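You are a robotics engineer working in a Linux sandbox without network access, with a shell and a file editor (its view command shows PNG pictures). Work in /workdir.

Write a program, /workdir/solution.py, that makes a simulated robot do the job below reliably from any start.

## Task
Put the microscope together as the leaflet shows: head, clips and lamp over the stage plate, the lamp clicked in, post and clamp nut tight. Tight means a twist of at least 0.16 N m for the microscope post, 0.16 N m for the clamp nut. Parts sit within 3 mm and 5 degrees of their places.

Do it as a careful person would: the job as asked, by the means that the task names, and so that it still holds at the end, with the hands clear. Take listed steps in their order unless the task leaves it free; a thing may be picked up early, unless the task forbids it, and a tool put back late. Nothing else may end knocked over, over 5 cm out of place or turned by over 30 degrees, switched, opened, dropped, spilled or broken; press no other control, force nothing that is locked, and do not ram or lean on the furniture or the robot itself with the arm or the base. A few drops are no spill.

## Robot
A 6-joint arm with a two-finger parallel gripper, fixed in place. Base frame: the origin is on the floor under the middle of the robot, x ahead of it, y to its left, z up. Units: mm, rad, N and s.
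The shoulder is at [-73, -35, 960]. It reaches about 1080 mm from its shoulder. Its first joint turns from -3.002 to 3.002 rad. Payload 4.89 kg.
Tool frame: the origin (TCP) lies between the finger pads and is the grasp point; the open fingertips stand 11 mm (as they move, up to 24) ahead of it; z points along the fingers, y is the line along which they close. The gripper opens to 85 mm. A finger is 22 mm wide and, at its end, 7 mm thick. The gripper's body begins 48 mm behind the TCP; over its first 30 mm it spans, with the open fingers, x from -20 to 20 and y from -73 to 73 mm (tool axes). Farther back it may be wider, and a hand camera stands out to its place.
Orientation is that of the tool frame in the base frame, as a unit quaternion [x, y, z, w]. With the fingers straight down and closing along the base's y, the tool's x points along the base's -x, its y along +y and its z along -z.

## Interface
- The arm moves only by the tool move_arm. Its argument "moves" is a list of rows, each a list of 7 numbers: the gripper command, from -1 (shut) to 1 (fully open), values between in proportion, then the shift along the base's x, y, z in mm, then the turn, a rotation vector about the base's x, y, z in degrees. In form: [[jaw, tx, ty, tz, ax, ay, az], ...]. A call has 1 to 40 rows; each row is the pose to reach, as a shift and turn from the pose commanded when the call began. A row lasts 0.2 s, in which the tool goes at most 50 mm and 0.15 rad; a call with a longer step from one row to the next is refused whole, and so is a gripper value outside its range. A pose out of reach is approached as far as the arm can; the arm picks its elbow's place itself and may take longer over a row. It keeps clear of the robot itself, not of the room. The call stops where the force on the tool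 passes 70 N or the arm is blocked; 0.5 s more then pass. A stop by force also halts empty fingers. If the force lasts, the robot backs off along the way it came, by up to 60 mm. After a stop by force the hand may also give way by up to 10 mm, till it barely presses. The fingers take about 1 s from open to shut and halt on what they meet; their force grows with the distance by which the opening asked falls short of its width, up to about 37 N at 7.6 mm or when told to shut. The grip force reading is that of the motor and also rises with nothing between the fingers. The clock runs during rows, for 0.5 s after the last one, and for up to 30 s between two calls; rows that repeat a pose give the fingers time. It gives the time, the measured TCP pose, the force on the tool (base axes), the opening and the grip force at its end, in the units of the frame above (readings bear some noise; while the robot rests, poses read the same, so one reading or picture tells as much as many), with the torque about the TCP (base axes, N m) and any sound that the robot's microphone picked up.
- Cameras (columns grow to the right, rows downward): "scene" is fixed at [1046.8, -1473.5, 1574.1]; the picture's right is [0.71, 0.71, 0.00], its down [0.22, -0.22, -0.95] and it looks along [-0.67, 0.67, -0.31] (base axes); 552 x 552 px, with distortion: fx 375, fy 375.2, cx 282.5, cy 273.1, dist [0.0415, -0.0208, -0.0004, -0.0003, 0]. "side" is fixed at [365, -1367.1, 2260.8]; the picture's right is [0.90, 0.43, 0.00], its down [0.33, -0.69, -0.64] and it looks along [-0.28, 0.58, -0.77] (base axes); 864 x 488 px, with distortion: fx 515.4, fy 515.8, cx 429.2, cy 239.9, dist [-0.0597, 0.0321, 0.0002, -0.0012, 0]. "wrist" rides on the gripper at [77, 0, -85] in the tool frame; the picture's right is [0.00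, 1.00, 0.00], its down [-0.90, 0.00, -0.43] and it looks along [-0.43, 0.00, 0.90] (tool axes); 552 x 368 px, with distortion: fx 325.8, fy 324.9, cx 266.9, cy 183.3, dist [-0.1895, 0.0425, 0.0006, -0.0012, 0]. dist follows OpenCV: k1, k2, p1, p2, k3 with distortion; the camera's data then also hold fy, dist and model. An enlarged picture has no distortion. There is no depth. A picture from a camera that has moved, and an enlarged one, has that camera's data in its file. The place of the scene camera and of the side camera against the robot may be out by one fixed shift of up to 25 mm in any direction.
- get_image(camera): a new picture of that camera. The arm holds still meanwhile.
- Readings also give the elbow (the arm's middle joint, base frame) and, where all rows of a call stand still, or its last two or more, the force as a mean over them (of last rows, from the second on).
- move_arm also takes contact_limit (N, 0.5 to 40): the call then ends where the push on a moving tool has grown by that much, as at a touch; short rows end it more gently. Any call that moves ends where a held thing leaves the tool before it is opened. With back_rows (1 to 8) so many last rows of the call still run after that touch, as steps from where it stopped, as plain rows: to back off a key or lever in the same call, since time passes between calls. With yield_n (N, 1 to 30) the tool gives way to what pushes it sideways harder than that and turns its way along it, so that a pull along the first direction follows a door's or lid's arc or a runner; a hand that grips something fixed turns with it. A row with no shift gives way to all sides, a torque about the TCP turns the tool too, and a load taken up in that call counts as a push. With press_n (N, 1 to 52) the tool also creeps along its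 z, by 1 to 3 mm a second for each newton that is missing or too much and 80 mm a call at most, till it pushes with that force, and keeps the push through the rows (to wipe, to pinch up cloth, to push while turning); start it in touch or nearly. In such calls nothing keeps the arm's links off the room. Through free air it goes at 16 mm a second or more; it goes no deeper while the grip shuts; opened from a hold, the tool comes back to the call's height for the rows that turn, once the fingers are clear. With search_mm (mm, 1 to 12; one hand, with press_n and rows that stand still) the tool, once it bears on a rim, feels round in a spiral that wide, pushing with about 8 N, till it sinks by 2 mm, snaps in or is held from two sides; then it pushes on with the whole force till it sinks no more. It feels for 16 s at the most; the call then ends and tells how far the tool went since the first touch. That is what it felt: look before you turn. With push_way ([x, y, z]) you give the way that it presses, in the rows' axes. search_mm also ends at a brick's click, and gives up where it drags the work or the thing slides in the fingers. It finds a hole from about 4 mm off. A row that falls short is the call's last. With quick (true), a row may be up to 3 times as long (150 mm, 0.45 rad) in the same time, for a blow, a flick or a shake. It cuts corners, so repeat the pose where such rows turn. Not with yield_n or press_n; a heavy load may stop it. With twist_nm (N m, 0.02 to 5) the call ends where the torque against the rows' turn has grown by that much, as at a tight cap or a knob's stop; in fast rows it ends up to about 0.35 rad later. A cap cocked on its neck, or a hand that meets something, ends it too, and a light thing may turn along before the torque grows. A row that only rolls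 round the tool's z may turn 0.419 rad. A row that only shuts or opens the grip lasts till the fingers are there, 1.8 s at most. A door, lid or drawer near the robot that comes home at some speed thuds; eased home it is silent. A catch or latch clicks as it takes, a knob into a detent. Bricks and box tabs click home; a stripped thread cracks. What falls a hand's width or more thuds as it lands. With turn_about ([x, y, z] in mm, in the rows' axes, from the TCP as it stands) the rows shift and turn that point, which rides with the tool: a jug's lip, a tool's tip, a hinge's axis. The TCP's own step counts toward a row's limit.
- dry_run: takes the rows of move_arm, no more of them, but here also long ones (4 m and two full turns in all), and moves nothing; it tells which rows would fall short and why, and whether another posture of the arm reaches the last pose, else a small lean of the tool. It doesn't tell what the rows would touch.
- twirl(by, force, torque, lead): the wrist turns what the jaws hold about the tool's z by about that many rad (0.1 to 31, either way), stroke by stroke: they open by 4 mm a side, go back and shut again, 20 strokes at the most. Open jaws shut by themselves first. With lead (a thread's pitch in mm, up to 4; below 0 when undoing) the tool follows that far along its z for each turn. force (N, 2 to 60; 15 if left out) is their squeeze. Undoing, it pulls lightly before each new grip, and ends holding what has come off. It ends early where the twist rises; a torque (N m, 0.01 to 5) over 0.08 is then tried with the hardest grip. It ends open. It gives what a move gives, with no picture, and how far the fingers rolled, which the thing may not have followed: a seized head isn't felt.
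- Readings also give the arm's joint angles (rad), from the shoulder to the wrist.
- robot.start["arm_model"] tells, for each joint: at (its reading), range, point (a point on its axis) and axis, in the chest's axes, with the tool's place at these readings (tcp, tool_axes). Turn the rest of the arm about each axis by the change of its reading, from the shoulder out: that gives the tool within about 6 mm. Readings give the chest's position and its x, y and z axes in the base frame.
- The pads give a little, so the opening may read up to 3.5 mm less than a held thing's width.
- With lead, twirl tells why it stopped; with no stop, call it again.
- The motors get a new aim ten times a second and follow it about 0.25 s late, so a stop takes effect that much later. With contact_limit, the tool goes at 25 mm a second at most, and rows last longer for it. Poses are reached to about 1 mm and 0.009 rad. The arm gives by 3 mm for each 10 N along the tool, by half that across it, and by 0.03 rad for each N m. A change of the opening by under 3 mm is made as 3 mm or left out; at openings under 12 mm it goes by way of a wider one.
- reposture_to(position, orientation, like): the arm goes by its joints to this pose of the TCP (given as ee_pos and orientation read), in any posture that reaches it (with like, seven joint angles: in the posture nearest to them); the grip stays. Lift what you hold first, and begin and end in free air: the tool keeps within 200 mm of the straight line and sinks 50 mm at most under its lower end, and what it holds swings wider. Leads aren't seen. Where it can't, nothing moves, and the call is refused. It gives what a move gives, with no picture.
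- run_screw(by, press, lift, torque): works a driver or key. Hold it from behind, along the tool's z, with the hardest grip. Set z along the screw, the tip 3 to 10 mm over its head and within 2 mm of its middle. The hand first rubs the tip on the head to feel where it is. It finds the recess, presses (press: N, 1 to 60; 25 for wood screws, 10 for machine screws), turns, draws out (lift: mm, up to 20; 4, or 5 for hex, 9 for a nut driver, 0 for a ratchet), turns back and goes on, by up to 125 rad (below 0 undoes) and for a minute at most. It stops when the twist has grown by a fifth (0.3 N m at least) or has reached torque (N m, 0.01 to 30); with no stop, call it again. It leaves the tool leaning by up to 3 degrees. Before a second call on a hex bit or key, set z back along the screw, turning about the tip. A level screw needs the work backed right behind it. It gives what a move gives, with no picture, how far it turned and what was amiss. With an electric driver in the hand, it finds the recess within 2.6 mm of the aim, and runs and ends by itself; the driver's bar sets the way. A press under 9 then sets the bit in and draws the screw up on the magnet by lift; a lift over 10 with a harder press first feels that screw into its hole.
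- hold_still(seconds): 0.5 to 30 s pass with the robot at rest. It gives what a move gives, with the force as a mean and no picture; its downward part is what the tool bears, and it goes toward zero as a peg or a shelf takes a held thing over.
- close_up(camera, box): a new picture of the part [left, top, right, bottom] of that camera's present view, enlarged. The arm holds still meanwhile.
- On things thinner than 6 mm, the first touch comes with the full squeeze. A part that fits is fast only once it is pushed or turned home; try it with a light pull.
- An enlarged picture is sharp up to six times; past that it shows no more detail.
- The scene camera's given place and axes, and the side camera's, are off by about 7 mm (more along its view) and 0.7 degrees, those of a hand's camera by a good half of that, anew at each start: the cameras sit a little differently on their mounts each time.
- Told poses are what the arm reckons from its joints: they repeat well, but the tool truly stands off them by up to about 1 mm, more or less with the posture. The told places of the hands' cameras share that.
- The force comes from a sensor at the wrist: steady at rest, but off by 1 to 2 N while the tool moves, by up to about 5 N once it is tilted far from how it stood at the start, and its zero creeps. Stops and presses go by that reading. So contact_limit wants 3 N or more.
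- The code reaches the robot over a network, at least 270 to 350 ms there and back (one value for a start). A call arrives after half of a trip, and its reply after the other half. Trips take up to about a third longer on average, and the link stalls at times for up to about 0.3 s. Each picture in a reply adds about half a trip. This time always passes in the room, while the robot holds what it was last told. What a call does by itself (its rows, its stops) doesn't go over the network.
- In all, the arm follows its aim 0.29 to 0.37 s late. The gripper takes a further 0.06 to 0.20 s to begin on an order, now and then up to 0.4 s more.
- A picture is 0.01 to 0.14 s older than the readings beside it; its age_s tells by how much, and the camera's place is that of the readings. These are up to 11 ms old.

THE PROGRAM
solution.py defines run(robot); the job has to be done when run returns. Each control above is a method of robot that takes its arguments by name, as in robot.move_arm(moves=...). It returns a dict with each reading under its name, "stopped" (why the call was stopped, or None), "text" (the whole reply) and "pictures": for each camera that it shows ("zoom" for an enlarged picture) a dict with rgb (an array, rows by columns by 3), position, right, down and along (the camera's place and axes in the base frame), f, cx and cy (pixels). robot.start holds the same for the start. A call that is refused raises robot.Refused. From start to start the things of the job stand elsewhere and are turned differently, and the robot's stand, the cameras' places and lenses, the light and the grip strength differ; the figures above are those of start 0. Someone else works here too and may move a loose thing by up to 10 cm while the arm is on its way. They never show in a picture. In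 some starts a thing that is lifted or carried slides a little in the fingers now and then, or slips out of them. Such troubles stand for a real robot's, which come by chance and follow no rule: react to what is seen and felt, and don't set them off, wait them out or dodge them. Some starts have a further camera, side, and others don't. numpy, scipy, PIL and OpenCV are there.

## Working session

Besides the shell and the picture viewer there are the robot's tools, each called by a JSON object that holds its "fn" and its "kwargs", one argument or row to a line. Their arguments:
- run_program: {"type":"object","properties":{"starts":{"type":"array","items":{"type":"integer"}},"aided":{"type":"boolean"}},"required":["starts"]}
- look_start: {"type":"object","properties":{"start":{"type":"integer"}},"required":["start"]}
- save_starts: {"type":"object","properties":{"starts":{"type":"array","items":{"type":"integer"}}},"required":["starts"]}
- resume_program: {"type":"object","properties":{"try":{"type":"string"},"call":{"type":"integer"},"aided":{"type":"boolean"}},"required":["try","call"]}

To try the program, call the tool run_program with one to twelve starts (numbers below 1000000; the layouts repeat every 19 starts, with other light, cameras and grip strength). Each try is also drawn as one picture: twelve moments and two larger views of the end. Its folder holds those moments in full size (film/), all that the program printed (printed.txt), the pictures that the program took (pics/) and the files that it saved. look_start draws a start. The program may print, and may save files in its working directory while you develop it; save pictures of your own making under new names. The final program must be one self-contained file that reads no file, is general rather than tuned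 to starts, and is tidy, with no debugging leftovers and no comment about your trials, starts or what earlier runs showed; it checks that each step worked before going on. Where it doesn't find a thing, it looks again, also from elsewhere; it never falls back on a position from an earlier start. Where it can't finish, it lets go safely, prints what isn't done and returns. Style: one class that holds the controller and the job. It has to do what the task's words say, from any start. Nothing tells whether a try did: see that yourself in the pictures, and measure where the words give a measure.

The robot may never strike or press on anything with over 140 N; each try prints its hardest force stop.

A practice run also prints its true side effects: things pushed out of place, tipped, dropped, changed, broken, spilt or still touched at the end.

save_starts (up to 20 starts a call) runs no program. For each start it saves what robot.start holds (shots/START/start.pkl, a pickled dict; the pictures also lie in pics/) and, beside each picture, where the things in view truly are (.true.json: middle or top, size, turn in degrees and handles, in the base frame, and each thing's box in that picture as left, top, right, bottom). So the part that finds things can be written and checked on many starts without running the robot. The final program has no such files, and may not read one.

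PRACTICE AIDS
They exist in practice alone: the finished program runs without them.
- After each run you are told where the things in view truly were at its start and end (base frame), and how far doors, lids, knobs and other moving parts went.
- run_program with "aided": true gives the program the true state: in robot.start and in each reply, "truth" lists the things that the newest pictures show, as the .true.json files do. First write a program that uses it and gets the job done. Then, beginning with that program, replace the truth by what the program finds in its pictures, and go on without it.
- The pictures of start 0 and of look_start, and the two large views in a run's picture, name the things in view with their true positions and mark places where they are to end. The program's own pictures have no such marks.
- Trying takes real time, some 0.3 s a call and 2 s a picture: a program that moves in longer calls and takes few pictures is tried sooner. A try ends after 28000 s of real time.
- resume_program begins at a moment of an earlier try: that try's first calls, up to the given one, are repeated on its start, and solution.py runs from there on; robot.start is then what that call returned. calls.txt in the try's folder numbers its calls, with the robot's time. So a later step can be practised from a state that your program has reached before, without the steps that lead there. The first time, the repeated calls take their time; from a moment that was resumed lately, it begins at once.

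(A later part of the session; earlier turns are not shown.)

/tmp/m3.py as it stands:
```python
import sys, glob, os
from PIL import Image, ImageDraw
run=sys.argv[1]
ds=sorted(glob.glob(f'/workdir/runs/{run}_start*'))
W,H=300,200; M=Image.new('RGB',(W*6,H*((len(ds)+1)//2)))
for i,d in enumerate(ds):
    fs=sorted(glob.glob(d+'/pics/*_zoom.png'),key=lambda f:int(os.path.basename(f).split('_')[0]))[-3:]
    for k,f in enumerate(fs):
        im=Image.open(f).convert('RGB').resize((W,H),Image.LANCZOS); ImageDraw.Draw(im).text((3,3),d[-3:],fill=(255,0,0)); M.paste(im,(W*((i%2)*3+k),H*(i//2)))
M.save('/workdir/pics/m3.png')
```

View /workdir/pics/m2.png

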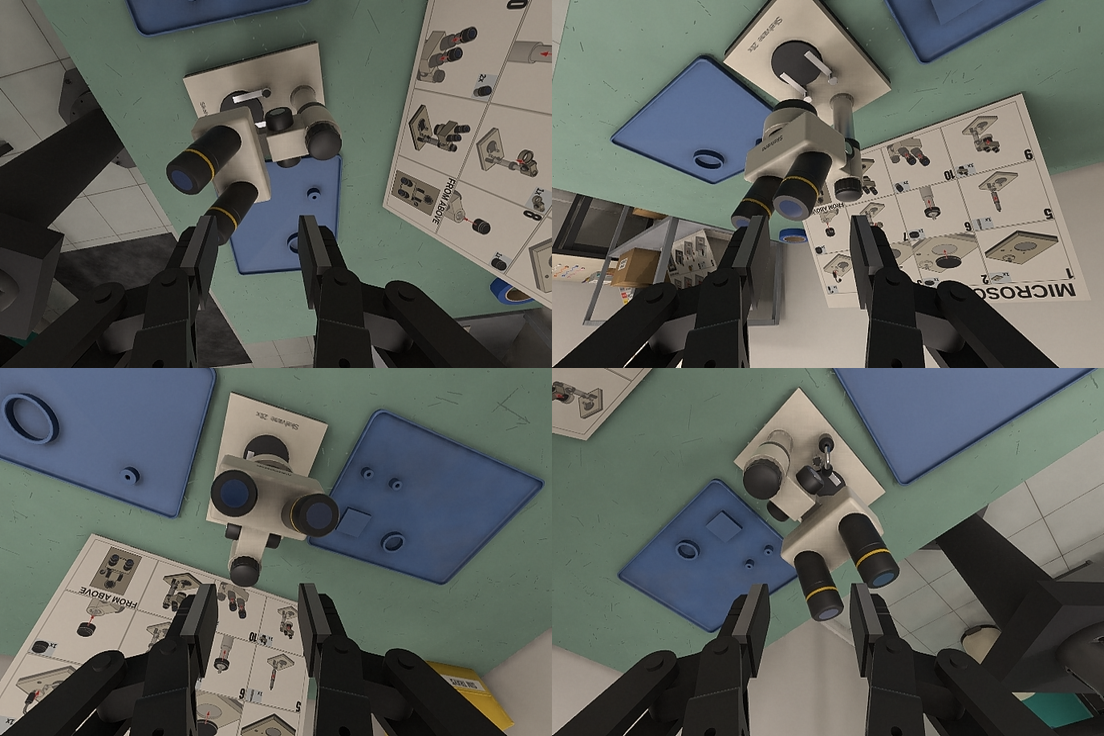

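View /workdir/pics/m3.png

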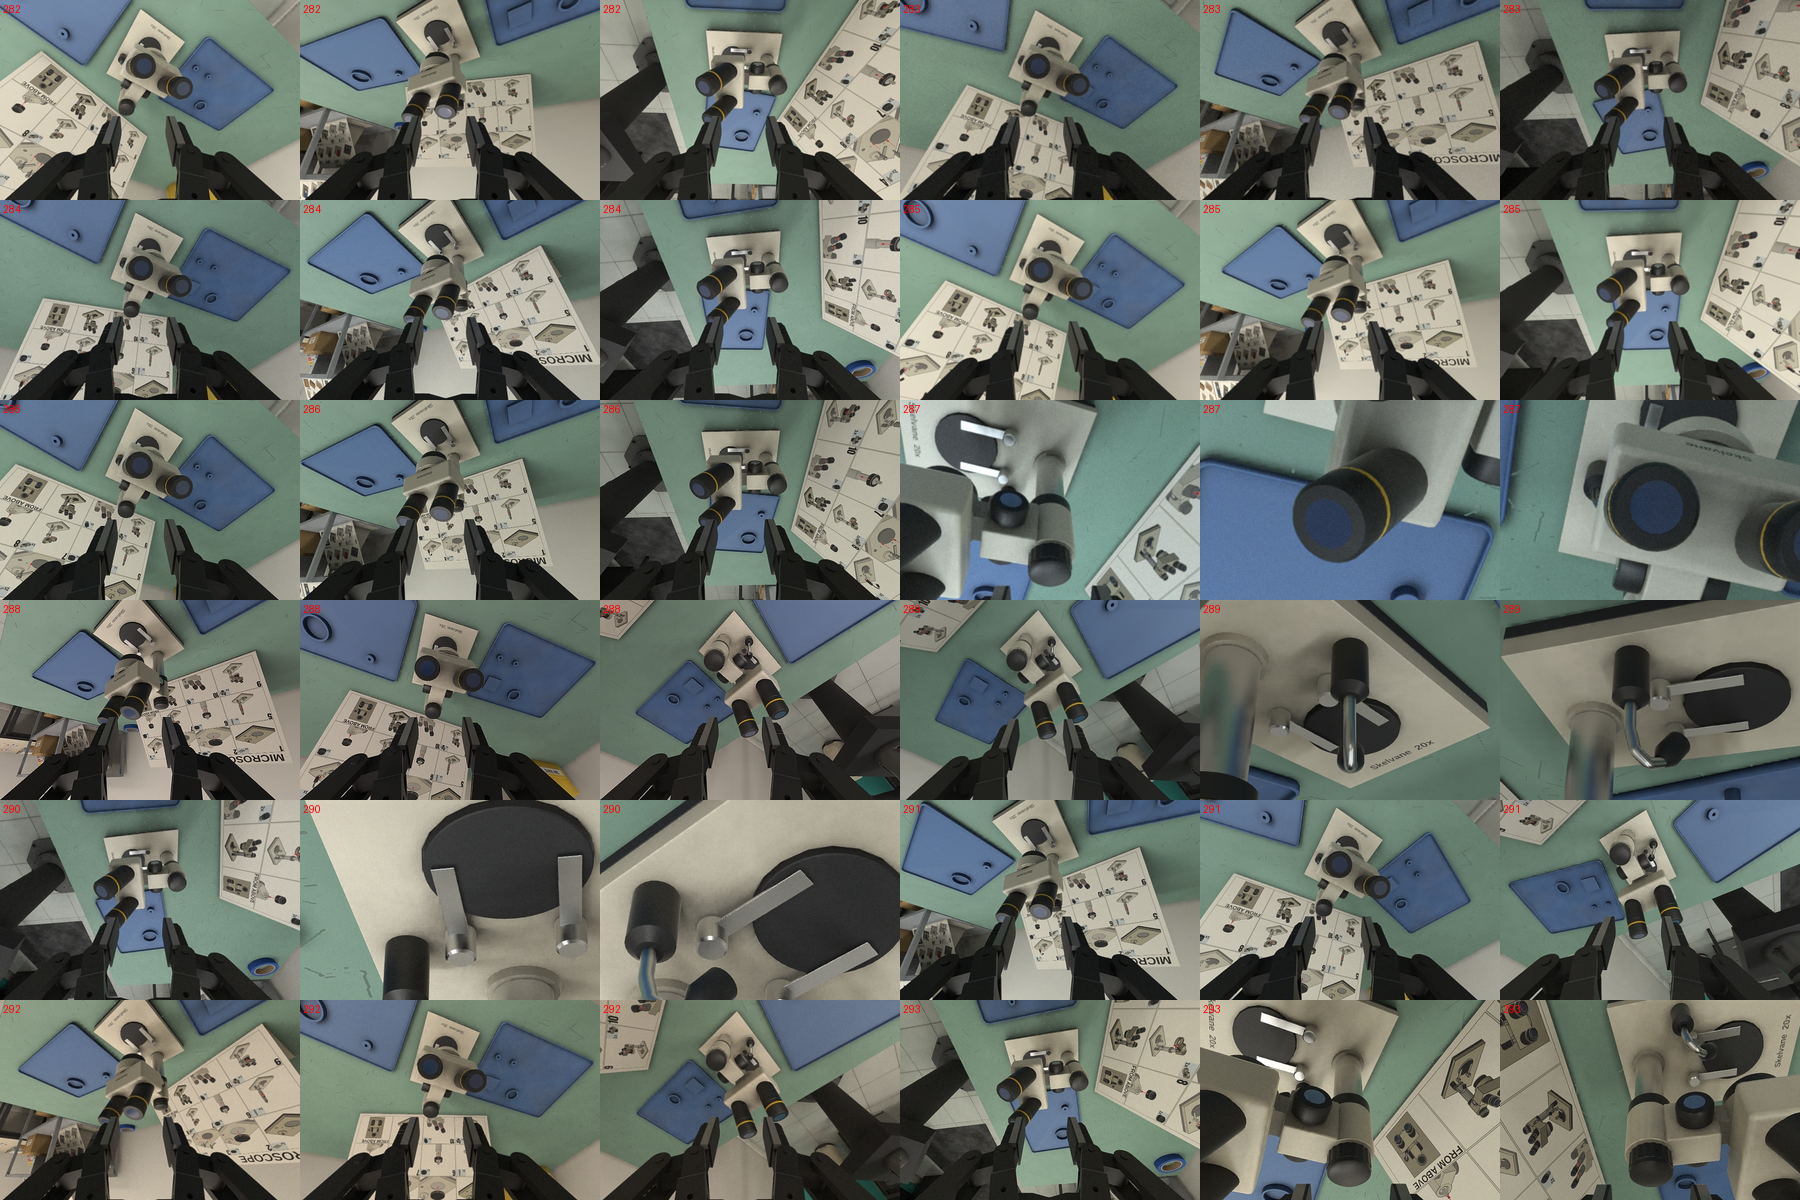

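{"fn": "run_program", "kwargs": {
  "starts": [294,295,296,297,298,299,300,301,302,303,304,305]
}}

```text
start 294: the program ran to its end; ended at 1272 s after 447 calls; force stops 0; side effects: none; picture: runs/073_start294/film.png
truly, at the start (base frame, mm): round stage plate middle [230.0, 859.0, 754.0], turned -45.0 degrees; stage clip middle [147.0, 809.0, 758.0], turned -45.0 degrees; stage clip middle [180.0, 776.0, 758.0], turned -45.0 degrees; stop ring middle [142.0, 882.0, 750.0], turned -45.0 degrees; focus arm middle [85.0, 947.0, 764.0], turned -45.0 degrees; microscope head middle [556.0, 550.0, 797.0], turned -52.0 degrees; eyepiece middle [400.0, 605.0, 766.0], turned -52.0 degrees; eyepiece middle [483.0, 649.0, 766.0], turned 87.0 degrees; spot lamp middle [483.0, 523.0, 752.0], turned 89.0 degrees; microscope post middle [180.0, 923.0, 811.0], turned -45.0 degrees; clamp nut middle [91.0, 833.0, 753.0], turned -45.0 degrees; microscope foot middle [322.0, 732.0, 759.0], turned -45.0 degrees
truly, at the end (base frame, mm): round stage plate middle [304.0, 715.0, 762.0], turned -65.0 degrees; stage clip middle [303.0, 743.0, 763.0], turned -45.0 degrees; stage clip middle [333.0, 713.0, 763.0], turned -45.0 degrees; stop ring middle [362.0, 772.0, 842.0], turned -78.0 degrees; focus arm middle [329.0, 740.0, 868.0], turned -45.0 degrees; microscope head middle [304.0, 714.0, 889.0], turned -46.0 degrees; eyepiece middle [313.0, 684.0, 937.0], turned -56.0 degrees; eyepiece middle [274.0, 724.0, 937.0], turned 92.0 degrees; spot lamp middle [358.0, 716.0, 788.0], turned -46.0 degrees; microscope post middle [363.0, 773.0, 833.0], turned -68.0 degrees; clamp nut middle [363.0, 773.0, 897.0], turned -170.0 degrees; microscope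 foot middle [322.0, 732.0, 759.0], turned -45.0 degrees; blue parts tray middle [496.0, 572.0, 748.0], turned -52.0 degrees; microscope leaflet middle [479.0, 957.0, 873.0], turned -49.0 degrees; blue parts tray middle [138.0, 887.0, 748.0], turned -45.0 degrees
The microscope is assembled.

start 295: the program ran to its end; ended at 1280 s after 462 calls; force stops 0; side effects: none; picture: runs/073_start295/film.png
truly, at the start (base frame, mm): round stage plate middle [230.0, 788.0, 754.0], turned -45.0 degrees; stage clip middle [147.0, 738.0, 758.0], turned -45.0 degrees; stage clip middle [180.0, 706.0, 758.0], turned -45.0 degrees; stop ring middle [131.0, 803.0, 750.0], turned -45.0 degrees; focus arm middle [85.0, 877.0, 764.0], turned -45.0 degrees; microscope head middle [540.0, 462.0, 797.0], turned -45.0 degrees; eyepiece middle [378.0, 499.0, 766.0], turned -45.0 degrees; eyepiece middle [397.0, 457.0, 766.0], turned -39.0 degrees; spot lamp middle [512.0, 543.0, 752.0], turned 71.0 degrees; microscope post middle [180.0, 852.0, 811.0], turned -45.0 degrees; clamp nut middle [91.0, 762.0, 753.0], turned -45.0 degrees; microscope foot middle [322.0, 661.0, 759.0], turned -45.0 degrees; blue parts tray middle [477.0, 477.0, 748.0], turned -45.0 degrees
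truly, at the end (base frame, mm): round stage plate middle [303.0, 642.0, 762.0], turned -50.0 degrees; stage clip middle [332.0, 642.0, 763.0], turned -45.0 degrees; stage clip middle [303.0, 672.0, 763.0], turned -46.0 degrees; stop ring middle [362.0, 701.0, 842.0], turned -66.0 degrees; focus arm middle [328.0, 668.0, 868.0], turned -46.0 degrees; microscope head middle [303.0, 643.0, 889.0], turned -47.0 degrees; eyepiece middle [311.0, 613.0, 937.0], turned -52.0 degrees; eyepiece middle [273.0, 654.0, 937.0], turned -74.0 degrees; spot lamp middle [357.0, 645.0, 788.0], turned -45.0 degrees; microscope post middle [362.0, 702.0, 833.0], turned -36.0 degrees; clamp nut middle [362.0, 701.0, 897.0], turned -160.0 degrees; microscope foot middle [321.0, 661.0, 759.0], turned -45.0 degrees; microscope leaflet middle [518.0, 869.0, 873.0], turned -37.0 degrees; blue parts tray middle [477.0, 476.0, 748.0], turned -45.0 degrees; blue parts tray middle [138.0, 817.0, 748.0], turned -45.0 degrees
The microscope is assembled.

start 296: the program ran to its end; ended at 1396 s after 517 calls; force stops 0; side effects: none; picture: runs/073_start296/film.png
truly, at the start (base frame, mm): round stage plate middle [159.0, 788.0, 754.0], turned -45.0 degrees; stop ring middle [78.0, 808.0, 750.0], turned -128.0 degrees; focus arm middle [14.0, 877.0, 764.0], turned -45.0 degrees; microscope head middle [473.0, 476.0, 797.0], turned -48.0 degrees; eyepiece middle [314.0, 521.0, 766.0], turned -48.0 degrees; eyepiece middle [381.0, 418.0, 766.0], turned -66.0 degrees; spot lamp middle [363.0, 525.0, 752.0], turned -147.0 degrees; microscope post middle [110.0, 852.0, 811.0], turned -45.0 degrees; clamp nut middle [39.0, 773.0, 753.0], turned -69.0 degrees; blue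 parts tray middle [411.0, 495.0, 748.0], turned -48.0 degrees; microscope foot middle [251.0, 661.0, 759.0], turned -45.0 degrees
truly, at the end (base frame, mm): round stage plate middle [233.0, 643.0, 762.0], turned -53.0 degrees; stage clip middle [262.0, 643.0, 763.0], turned -46.0 degrees; stage clip middle [232.0, 673.0, 763.0], turned -45.0 degrees; stop ring middle [292.0, 702.0, 842.0], turned -137.0 degrees; focus arm middle [259.0, 669.0, 868.0], turned -45.0 degrees; microscope head middle [233.0, 643.0, 889.0], turned -45.0 degrees; eyepiece middle [203.0, 653.0, 937.0], turned -62.0 degrees; eyepiece middle [243.0, 613.0, 937.0], turned -56.0 degrees; spot lamp middle [287.0, 645.0, 788.0], turned -45.0 degrees; microscope post middle [292.0, 702.0, 833.0], turned -55.0 degrees; clamp nut middle [292.0, 702.0, 897.0], turned 134.0 degrees; microscope foot middle [251.0, 661.0, 759.0], turned -45.0 degrees; microscope leaflet middle [434.0, 885.0, 873.0], turned -50.0 degrees; blue parts tray middle [67.0, 817.0, 748.0], turned -45.0 degrees; blue parts tray middle [411.0, 495.0, 748.0], turned -48.0 degrees
The microscope is assembled.

start 297: the program ran to its end; ended at 1394 s after 509 calls; force stops 0; side effects: none; picture: runs/073_start297/film.png
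truly, at the start (base frame, mm): round stage plate middle [159.0, 718.0, 754.0], turned -45.0 degrees; stage clip middle [76.0, 668.0, 758.0], turned -45.0 degrees; stage clip middle [109.0, 635.0, 758.0], turned -45.0 degrees; stop ring middle [60.0, 732.0, 750.0], turned -45.0 degrees; focus arm middle [14.0, 806.0, 764.0], turned -45.0 degrees; microscope head middle [434.0, 334.0, 797.0], turned -95.0 degrees; eyepiece middle [307.0, 384.0, 766.0], turned -31.0 degrees; eyepiece middle [381.0, 433.0, 766.0], turned -146.0 degrees; spot lamp middle [515.0, 416.0, 752.0], turned 54.0 degrees; microscope post middle [110.0, 781.0, 811.0], turned -45.0 degrees; clamp nut middle [20.0, 692.0, 753.0], turned -45.0 degrees; microscope foot middle [251.0, 590.0, 759.0], turned -45.0 degrees; blue parts tray middle [67.0, 746.0, 748.0], turned -45.0 degrees; blue parts tray middle [408.0, 387.0, 748.0], turned -31.0 degrees
truly, at the end (base frame, mm): round stage plate middle [234.0, 573.0, 762.0], turned -57.0 degrees; stage clip middle [233.0, 602.0, 763.0], turned -45.0 degrees; stage clip middle [262.0, 572.0, 763.0], turned -45.0 degrees; stop ring middle [292.0, 631.0, 842.0], turned -79.0 degrees; focus arm middle [259.0, 598.0, 868.0], turned -45.0 degrees; microscope head middle [233.0, 572.0, 889.0], turned -45.0 degrees; eyepiece middle [203.0, 582.0, 937.0], turned -28.0 degrees; eyepiece middle [243.0, 542.0, 937.0], turned -145.0 degrees; spot lamp middle [287.0, 574.0, 788.0], turned -45.0 degrees; microscope post middle [292.0, 631.0, 833.0], turned -62.0 degrees; clamp nut middle [292.0, 631.0, 897.0], turned 34.0 degrees; microscope foot middle [251.0, 590.0, 759.0], turned -45.0 degrees; microscope leaflet middle [475.0, 764.0, 873.0], turned -44.0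 degrees; blue parts tray middle [67.0, 746.0, 748.0], turned -45.0 degrees; blue parts tray middle [408.0, 387.0, 748.0], turned -31.0 degrees
eyepiece 1: it has been moved
The microscope is assembled.

start 298: the program ran to its end; ended at 1484 s after 550 calls; force stops 0; side effects: none; picture: runs/073_start298/film.png
truly, at the start (base frame, mm): round stage plate middle [207.0, 697.0, 754.0], turned -43.0 degrees; stage clip middle [126.0, 643.0, 758.0], turned -43.0 degrees; stage clip middle [160.0, 612.0, 758.0], turned -43.0 degrees; stop ring middle [107.0, 707.0, 750.0], turned -43.0 degrees; focus arm middle [58.0, 779.0, 764.0], turned -43.0 degrees; microscope head middle [465.0, 290.0, 797.0], turned 13.0 degrees; eyepiece middle [373.0, 422.0, 766.0], turned -58.0 degrees; eyepiece middle [433.0, 379.0, 766.0], turned 76.0 degrees; spot lamp middle [440.0, 445.0, 752.0], turned -149.0 degrees; microscope post middle [155.0, 758.0, 811.0], turned -43.0 degrees; clamp nut middle [69.0, 665.0, 753.0], turned -43.0 degrees
truly, at the end (base frame, mm): round stage plate middle [269.0, 537.0, 762.0], turned -74.0 degrees; stage clip middle [268.0, 567.0, 763.0], turned -45.0 degrees; stage clip middle [298.0, 537.0, 763.0], turned -45.0 degrees; stop ring middle [328.0, 596.0, 842.0], turned -31.0 degrees; focus arm middle [294.0, 563.0, 868.0], turned -46.0 degrees; microscope head middle [268.0, 538.0, 889.0], turned -46.0 degrees; eyepiece middle [239.0, 548.0, 937.0], turned -39.0 degrees; eyepiece middle [278.0, 508.0, 937.0], turned 86.0 degrees; spot lamp middle [323.0, 539.0, 788.0], turned -45.0 degrees; microscope post middle [327.0, 596.0, 833.0], turned -47.0 degrees; clamp nut middle [327.0, 596.0, 897.0], turned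 -174.0 degrees; microscope foot middle [287.0, 555.0, 759.0], turned -45.0 degrees; microscope leaflet middle [497.0, 717.0, 873.0], turned -47.0 degrees; blue parts tray middle [465.0, 379.0, 748.0], turned -58.0 degrees; blue parts tray middle [116.0, 724.0, 748.0], turned -43.0 degrees
lamp: it slipped out of the fingers
ring: it has been moved
arm: it slipped out of the fingers
The microscope is assembled.

start 299: the program ran to its end; ended at 1266 s after 445 calls; force stops 0; side effects: none; picture: runs/073_start299/film.png
truly, at the start (base frame, mm): round stage plate middle [230.0, 788.0, 754.0], turned -45.0 degrees; stage clip middle [147.0, 738.0, 758.0], turned -45.0 degrees; stage clip middle [180.0, 706.0, 758.0], turned -45.0 degrees; stop ring middle [131.0, 803.0, 750.0], turned -45.0 degrees; focus arm middle [85.0, 877.0, 764.0], turned -45.0 degrees; microscope head middle [513.0, 513.0, 797.0], turned -143.0 degrees; eyepiece middle [373.0, 490.0, 766.0], turned -47.0 degrees; eyepiece middle [430.0, 468.0, 766.0], turned 81.0 degrees; spot lamp middle [486.0, 374.0, 752.0], turned 155.0 degrees; microscope post middle [180.0, 852.0, 811.0], turned -45.0 degrees; clamp nut middle [91.0, 762.0, 753.0], turned -45.0 degrees; blue parts tray middle [471.0, 465.0, 748.0], turned -47.0 degrees
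truly, at the end (base frame, mm): round stage plate middle [304.0, 643.0, 762.0], turned -64.0 degrees; stage clip middle [304.0, 673.0, 763.0], turned -45.0 degrees; stage clip middle [334.0, 643.0, 763.0], turned -45.0 degrees; stop ring middle [363.0, 702.0, 842.0], turned -65.0 degrees; focus arm middle [330.0, 669.0, 868.0], turned -45.0 degrees; microscope head middle [304.0, 643.0, 889.0], turned -45.0 degrees; eyepiece middle [274.0, 653.0, 937.0], turned -43.0 degrees; eyepiece middle [314.0, 613.0, 937.0], turned 90.0 degrees; spot lamp middle [358.0, 645.0, 788.0], turned -45.0 degrees; microscope post middle [363.0, 702.0, 833.0], turned -68.0 degrees; clamp nut middle [363.0, 702.0, 897.0], turned 177.0 degrees; microscope foot middle [322.0, 661.0, 759.0], turned -45.0 degrees; blue parts tray middle [471.0, 465.0, 748.0], turned -47.0 degrees; microscope leaflet middle [497.0, 861.0, 873.0], turned -31.0 degrees
The microscope is assembled.

start 300: the program ran to its end; ended at 1380 s after 489 calls; force stops 0; side effects: none; picture: runs/073_start300/film.png
truly, at the start (base frame, mm): round stage plate middle [159.0, 718.0, 754.0], turned -45.0 degrees; stop ring middle [67.0, 747.0, 750.0], turned 75.0 degrees; focus arm middle [14.0, 806.0, 764.0], turned -45.0 degrees; microscope head middle [486.0, 395.0, 797.0], turned -50.0 degrees; eyepiece middle [328.0, 446.0, 766.0], turned -50.0 degrees; eyepiece middle [417.0, 333.0, 766.0], turned 82.0 degrees; spot lamp middle [355.0, 386.0, 752.0], turned -175.0 degrees; microscope post middle [110.0, 781.0, 811.0], turned -45.0 degrees; clamp nut middle [20.0, 692.0, 753.0], turned -45.0 degrees; blue parts tray middle [425.0, 416.0, 748.0], turned -50.0 degrees; microscope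 foot middle [251.0, 590.0, 759.0], turned -45.0 degrees
truly, at the end (base frame, mm): round stage plate middle [233.0, 573.0, 762.0], turned -73.0 degrees; stage clip middle [262.0, 572.0, 763.0], turned -46.0 degrees; stage clip middle [232.0, 602.0, 763.0], turned -46.0 degrees; stop ring middle [292.0, 631.0, 842.0], turned 50.0 degrees; focus arm middle [259.0, 598.0, 868.0], turned -45.0 degrees; microscope head middle [233.0, 573.0, 889.0], turned -45.0 degrees; eyepiece middle [203.0, 583.0, 937.0], turned -43.0 degrees; eyepiece middle [243.0, 543.0, 937.0], turned 107.0 degrees; spot lamp middle [287.0, 574.0, 788.0], turned -45.0 degrees; microscope post middle [292.0, 631.0, 833.0], turned -67.0 degrees; clamp nut middle [292.0, 631.0, 897.0], turned -179.0 degrees; microscope foot middle [251.0, 591.0, 759.0], turned -45.0 degrees; blue parts tray middle [425.0, 416.0, 748.0], turned -50.0 degrees; microscope leaflet middle [481.0, 774.0, 873.0], turned -34.0 degrees
plate: it slipped out of the fingers
The microscope is assembled.

start 301: the program ran to its end; ended at 1347 s after 468 calls; force stops 0; side effects: none; picture: runs/073_start301/film.png
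truly, at the start (base frame, mm): round stage plate middle [620.0, 495.0, 754.0], turned -90.0 degrees; stage clip middle [534.0, 518.0, 758.0], turned -73.0 degrees; stage clip middle [526.0, 472.0, 758.0], turned -90.0 degrees; stop ring middle [560.0, 575.0, 750.0], turned -90.0 degrees; focus arm middle [580.0, 660.0, 764.0], turned -90.0 degrees; microscope head middle [599.0, 42.0, 797.0], turned -100.0 degrees; eyepiece middle [535.0, 195.0, 766.0], turned -100.0 degrees; eyepiece middle [505.0, 41.0, 766.0], turned -12.0 degrees; spot lamp middle [647.0, 107.0, 753.0], turned -106.0 degrees; microscope post middle [630.0, 575.0, 811.0], turned -90.0 degrees; clamp nut middle [503.0, 575.0, 753.0], turned -90.0 degrees; microscope foot middle [595.0, 340.0, 759.0], turned -90.0 degrees
truly, at the end (base frame, mm): round stage plate middle [571.0, 340.0, 762.0], turned -109.0 degrees; stage clip middle [590.0, 319.0, 763.0], turned -91.0 degrees; stage clip middle [590.0, 361.0, 763.0], turned -90.0 degrees; stop ring middle [653.0, 340.0, 842.0], turned -118.0 degrees; focus arm middle [606.0, 339.0, 868.0], turned -90.0 degrees; microscope head middle [570.0, 340.0, 889.0], turned -91.0 degrees; eyepiece middle [556.0, 368.0, 937.0], turned -95.0 degrees; eyepiece middle [555.0, 312.0, 937.0], turned 1.0 degrees; spot lamp middle [609.0, 303.0, 788.0], turned -92.0 degrees; microscope post middle [653.0, 340.0, 833.0], turned -112.0 degrees; clamp nut middle [653.0, 340.0, 897.0], turned 143.0 degrees; microscope foot middle [595.0, 340.0, 759.0], turned -90.0 degrees; microscope leaflet middle [874.0, 288.0, 873.0], turned -108.0 degrees; blue parts tray middle [575.0, 102.0, 748.0], turned -100.0 degrees
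The microscope is assembled.

start 302: the program ran to its end; ended at 1474 s after 509 calls; force stops 0; side effects: none; picture: runs/073_start302/film.png
truly, at the start (base frame, mm): round stage plate middle [200.0, 831.0, 754.0], turned -48.0 degrees; stage clip middle [115.0, 785.0, 758.0], turned -48.0 degrees; stage clip middle [146.0, 751.0, 758.0], turned -48.0 degrees; stop ring middle [102.0, 850.0, 750.0], turned -48.0 degrees; focus arm middle [60.0, 927.0, 764.0], turned -48.0 degrees; microscope head middle [501.0, 493.0, 797.0], turned -32.0 degrees; eyepiece middle [335.0, 492.0, 766.0], turned -32.0 degrees; eyepiece middle [416.0, 502.0, 766.0], turned -141.0 degrees; spot lamp middle [466.0, 431.0, 752.0], turned 79.0 degrees; microscope post middle [154.0, 897.0, 811.0], turned -48.0 degrees; clamp nut middle [60.0, 812.0, 753.0], turned -48.0 degrees; blue parts tray middle [436.0, 493.0, 748.0], turned -32.0 degrees
truly, at the end (base frame, mm): round stage plate middle [268.0, 679.0, 762.0], turned -47.0 degrees; stage clip middle [268.0, 708.0, 763.0], turned -46.0 degrees; stage clip middle [298.0, 678.0, 763.0], turned -44.0 degrees; stop ring middle [328.0, 738.0, 842.0], turned -71.0 degrees; focus arm middle [295.0, 704.0, 868.0], turned -44.0 degrees; microscope head middle [269.0, 678.0, 889.0], turned -45.0 degrees; eyepiece middle [239.0, 687.0, 937.0], turned -24.0 degrees; eyepiece middle [279.0, 648.0, 937.0], turned -133.0 degrees; spot lamp middle [322.0, 680.0, 788.0], turned -45.0 degrees; microscope post middle [327.0, 737.0, 833.0], turned -84.0 degrees; clamp nut middle [327.0, 737.0, 897.0], turned -159.0 degrees; microscope foot middle [286.0, 697.0, 759.0], turned -45.0 degrees; microscope leaflet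 middle [446.0, 925.0, 873.0], turned -46.0 degrees; blue parts tray middle [110.0, 864.0, 748.0], turned -48.0 degrees; blue parts tray middle [436.0, 494.0, 748.0], turned -32.0 degrees
The microscope is assembled.

start 303: the program ran to its end; ended at 1327 s after 479 calls; force stops 0; side effects: none; picture: runs/073_start303/film.png
truly, at the start (base frame, mm): round stage plate middle [187.0, 751.0, 754.0], turned -42.0 degrees; stage clip middle [107.0, 697.0, 758.0], turned -42.0 degrees; stage clip middle [141.0, 666.0, 758.0], turned -42.0 degrees; stop ring middle [89.0, 788.0, 750.0], turned -130.0 degrees; focus arm middle [38.0, 832.0, 764.0], turned -42.0 degrees; microscope head middle [450.0, 365.0, 797.0], turned 147.0 degrees; eyepiece middle [320.0, 457.0, 766.0], turned -50.0 degrees; eyepiece middle [336.0, 408.0, 766.0], turned -61.0 degrees; spot lamp middle [440.0, 471.0, 752.0], turned 109.0 degrees; microscope post middle [134.0, 813.0, 811.0], turned -42.0 degrees; clamp nut middle [75.0, 737.0, 753.0], turned 131.0 degrees
truly, at the end (base frame, mm): round stage plate middle [269.0, 608.0, 762.0], turned -49.0 degrees; stage clip middle [268.0, 637.0, 763.0], turned -46.0 degrees; stage clip middle [297.0, 607.0, 763.0], turned -46.0 degrees; stop ring middle [327.0, 666.0, 842.0], turned -161.0 degrees; focus arm middle [295.0, 633.0, 868.0], turned -44.0 degrees; microscope head middle [270.0, 607.0, 889.0], turned -44.0 degrees; eyepiece middle [240.0, 616.0, 937.0], turned -54.0 degrees; eyepiece middle [280.0, 577.0, 937.0], turned -46.0 degrees; spot lamp middle [323.0, 610.0, 788.0], turned -45.0 degrees; microscope post middle [327.0, 667.0, 833.0], turned -79.0 degrees; clamp nut middle [327.0, 667.0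, 897.0], turned -20.0 degrees; microscope foot middle [286.0, 626.0, 759.0], turned -45.0 degrees; microscope leaflet middle [493.0, 830.0, 873.0], turned -31.0 degrees; blue parts tray middle [417.0, 428.0, 748.0], turned -50.0 degrees; blue parts tray middle [94.0, 775.0, 748.0], turned -42.0 degrees
The microscope is assembled.

start 304: the program ran to its end; ended at 1176 s after 427 calls; force stops 0; side effects: none; picture: runs/073_start304/film.png
truly, at the start (base frame, mm): round stage plate middle [187.0, 823.0, 754.0], turned -47.0 degrees; stage clip middle [103.0, 776.0, 758.0], turned -47.0 degrees; stop ring middle [89.0, 841.0, 750.0], turned -47.0 degrees; focus arm middle [46.0, 917.0, 764.0], turned -47.0 degrees; microscope head middle [438.0, 439.0, 797.0], turned -87.0 degrees; eyepiece middle [350.0, 553.0, 766.0], turned -46.0 degrees; eyepiece middle [395.0, 506.0, 766.0], turned -46.0 degrees; spot lamp middle [421.0, 542.0, 752.0], turned -84.0 degrees; microscope post middle [140.0, 888.0, 811.0], turned -47.0 degrees; clamp nut middle [47.0, 802.0, 753.0], turned -47.0 degrees; blue parts tray middle [448.0, 530.0, 748.0], turned -46.0 degrees; microscope foot middle [286.0, 696.0, 759.0], turned -45.0 degrees
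truly, at the end (base frame, mm): round stage plate middle [269.0, 679.0, 762.0], turned -55.0 degrees; stage clip middle [297.0, 678.0, 763.0], turned -46.0 degrees; stage clip middle [268.0, 708.0, 763.0], turned -45.0 degrees; stop ring middle [327.0, 737.0, 842.0], turned -62.0 degrees; focus arm middle [294.0, 704.0, 868.0], turned -45.0 degrees; microscope head middle [268.0, 679.0, 889.0], turned -46.0 degrees; eyepiece middle [239.0, 689.0, 937.0], turned -41.0 degrees; eyepiece middle [278.0, 649.0, 937.0], turned -86.0 degrees; spot lamp middle [322.0, 681.0, 788.0], turned -45.0 degrees; microscope post middle [327.0, 738.0, 833.0], turned -60.0 degrees; clamp nut middle [327.0, 738.0, 897.0], turned -157.0 degrees; microscope foot middle [286.0, 697.0, 759.0], turned -45.0 degrees; microscope leaflet middle [502.0, 890.0, 873.0], turned -49.0 degrees; blue parts tray middle [96.0, 855.0, 748.0], turned -47.0 degrees; blue parts tray middle [448.0, 530.0, 748.0], turned -46.0 degrees
The microscope is assembled.

start 305: the program ran to its end; ended at 1586 s after 588 calls; force stops 0; side effects: none; picture: runs/073_start305/film.png
truly, at the start (base frame, mm): round stage plate middle [163.0, 791.0, 754.0], turned -49.0 degrees; stop ring middle [65.0, 813.0, 750.0], turned -49.0 degrees; focus arm middle [25.0, 890.0, 764.0], turned -49.0 degrees; microscope head middle [479.0, 458.0, 797.0], turned -53.0 degrees; eyepiece middle [324.0, 515.0, 766.0], turned -53.0 degrees; eyepiece middle [393.0, 401.0, 766.0], turned -138.0 degrees; spot lamp middle [446.0, 542.0, 752.0], turned -92.0 degrees; microscope post middle [118.0, 858.0, 811.0], turned -49.0 degrees; clamp nut middle [22.0, 776.0, 753.0], turned -49.0 degrees; blue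 parts tray middle [419.0, 481.0, 748.0], turned -53.0 degrees; microscope foot middle [251.0, 661.0, 759.0], turned -45.0 degrees
truly, at the end (base frame, mm): round stage plate middle [234.0, 643.0, 762.0], turned -117.0 degrees; stage clip middle [262.0, 643.0, 763.0], turned -46.0 degrees; stage clip middle [233.0, 673.0, 763.0], turned -45.0 degrees; stop ring middle [292.0, 702.0, 842.0], turned -64.0 degrees; focus arm middle [259.0, 669.0, 868.0], turned -45.0 degrees; microscope head middle [232.0, 644.0, 889.0], turned -47.0 degrees; eyepiece middle [203.0, 654.0, 937.0], turned -51.0 degrees; eyepiece middle [242.0, 613.0, 937.0], turned -36.0 degrees; spot lamp middle [287.0, 645.0, 788.0], turned -44.0 degrees; microscope post middle [292.0, 702.0, 833.0], turned -46.0 degrees; clamp nut middle [292.0, 702.0, 897.0], turned -151.0 degrees; microscope foot middle [251.0, 661.0, 759.0], turned -45.0 degrees; microscope leaflet middle [485.0, 807.0, 873.0], turned -45.0 degrees; blue parts tray middle [73.0, 827.0, 748.0], turned -49.0 degrees; blue parts tray middle [419.0, 481.0, 748.0], turned -53.0 degrees
plate: it does not go into its place
clip 1: it has been moved
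eyepiece 2: it slipped out of the fingers
The microscope is assembled.
```

```bash
cd /workdir; python3 /tmp/m3.py 073; cmp solution.py runs/073_start305/solution.py && cmp solution.py runs/072_start282/solution.py && echo "same file"; grep -n "open(\|pickle\|truth\|note(" solution.py; cat runs/07[23]_start*/printed.txt | sort | uniq -c
```

```text
same file
     24 The microscope is assembled.
      2 arm: it slipped out of the fingers
      1 clip 1: it has been moved
      1 eyepiece 1: it has been moved
      1 eyepiece 2: it slipped out of the fingers
      2 lamp: it slipped out of the fingers
      1 nut: it has been moved
      2 plate: it does not go into its place
      1 plate: it slipped out of the fingers
      1 ring: it has been moved
```

View /workdir/pics/m3.png

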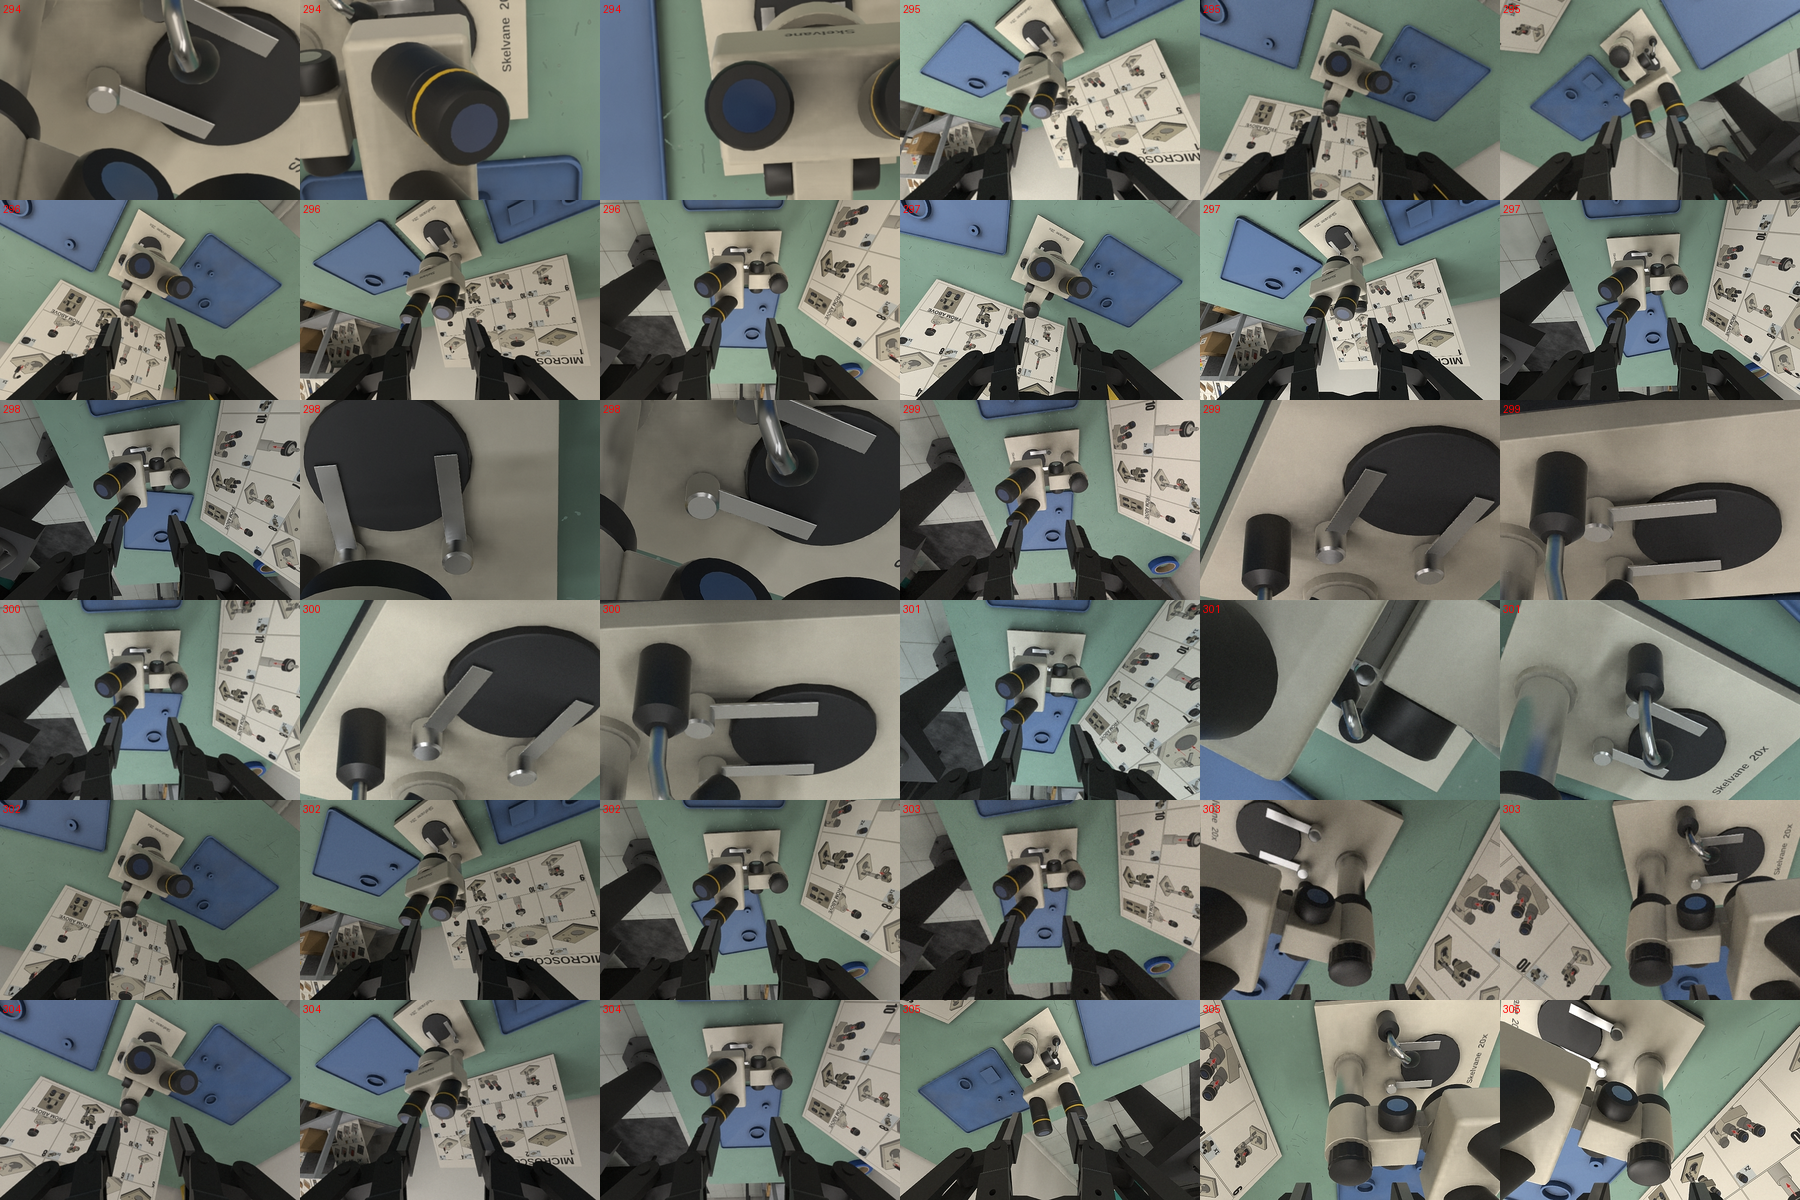

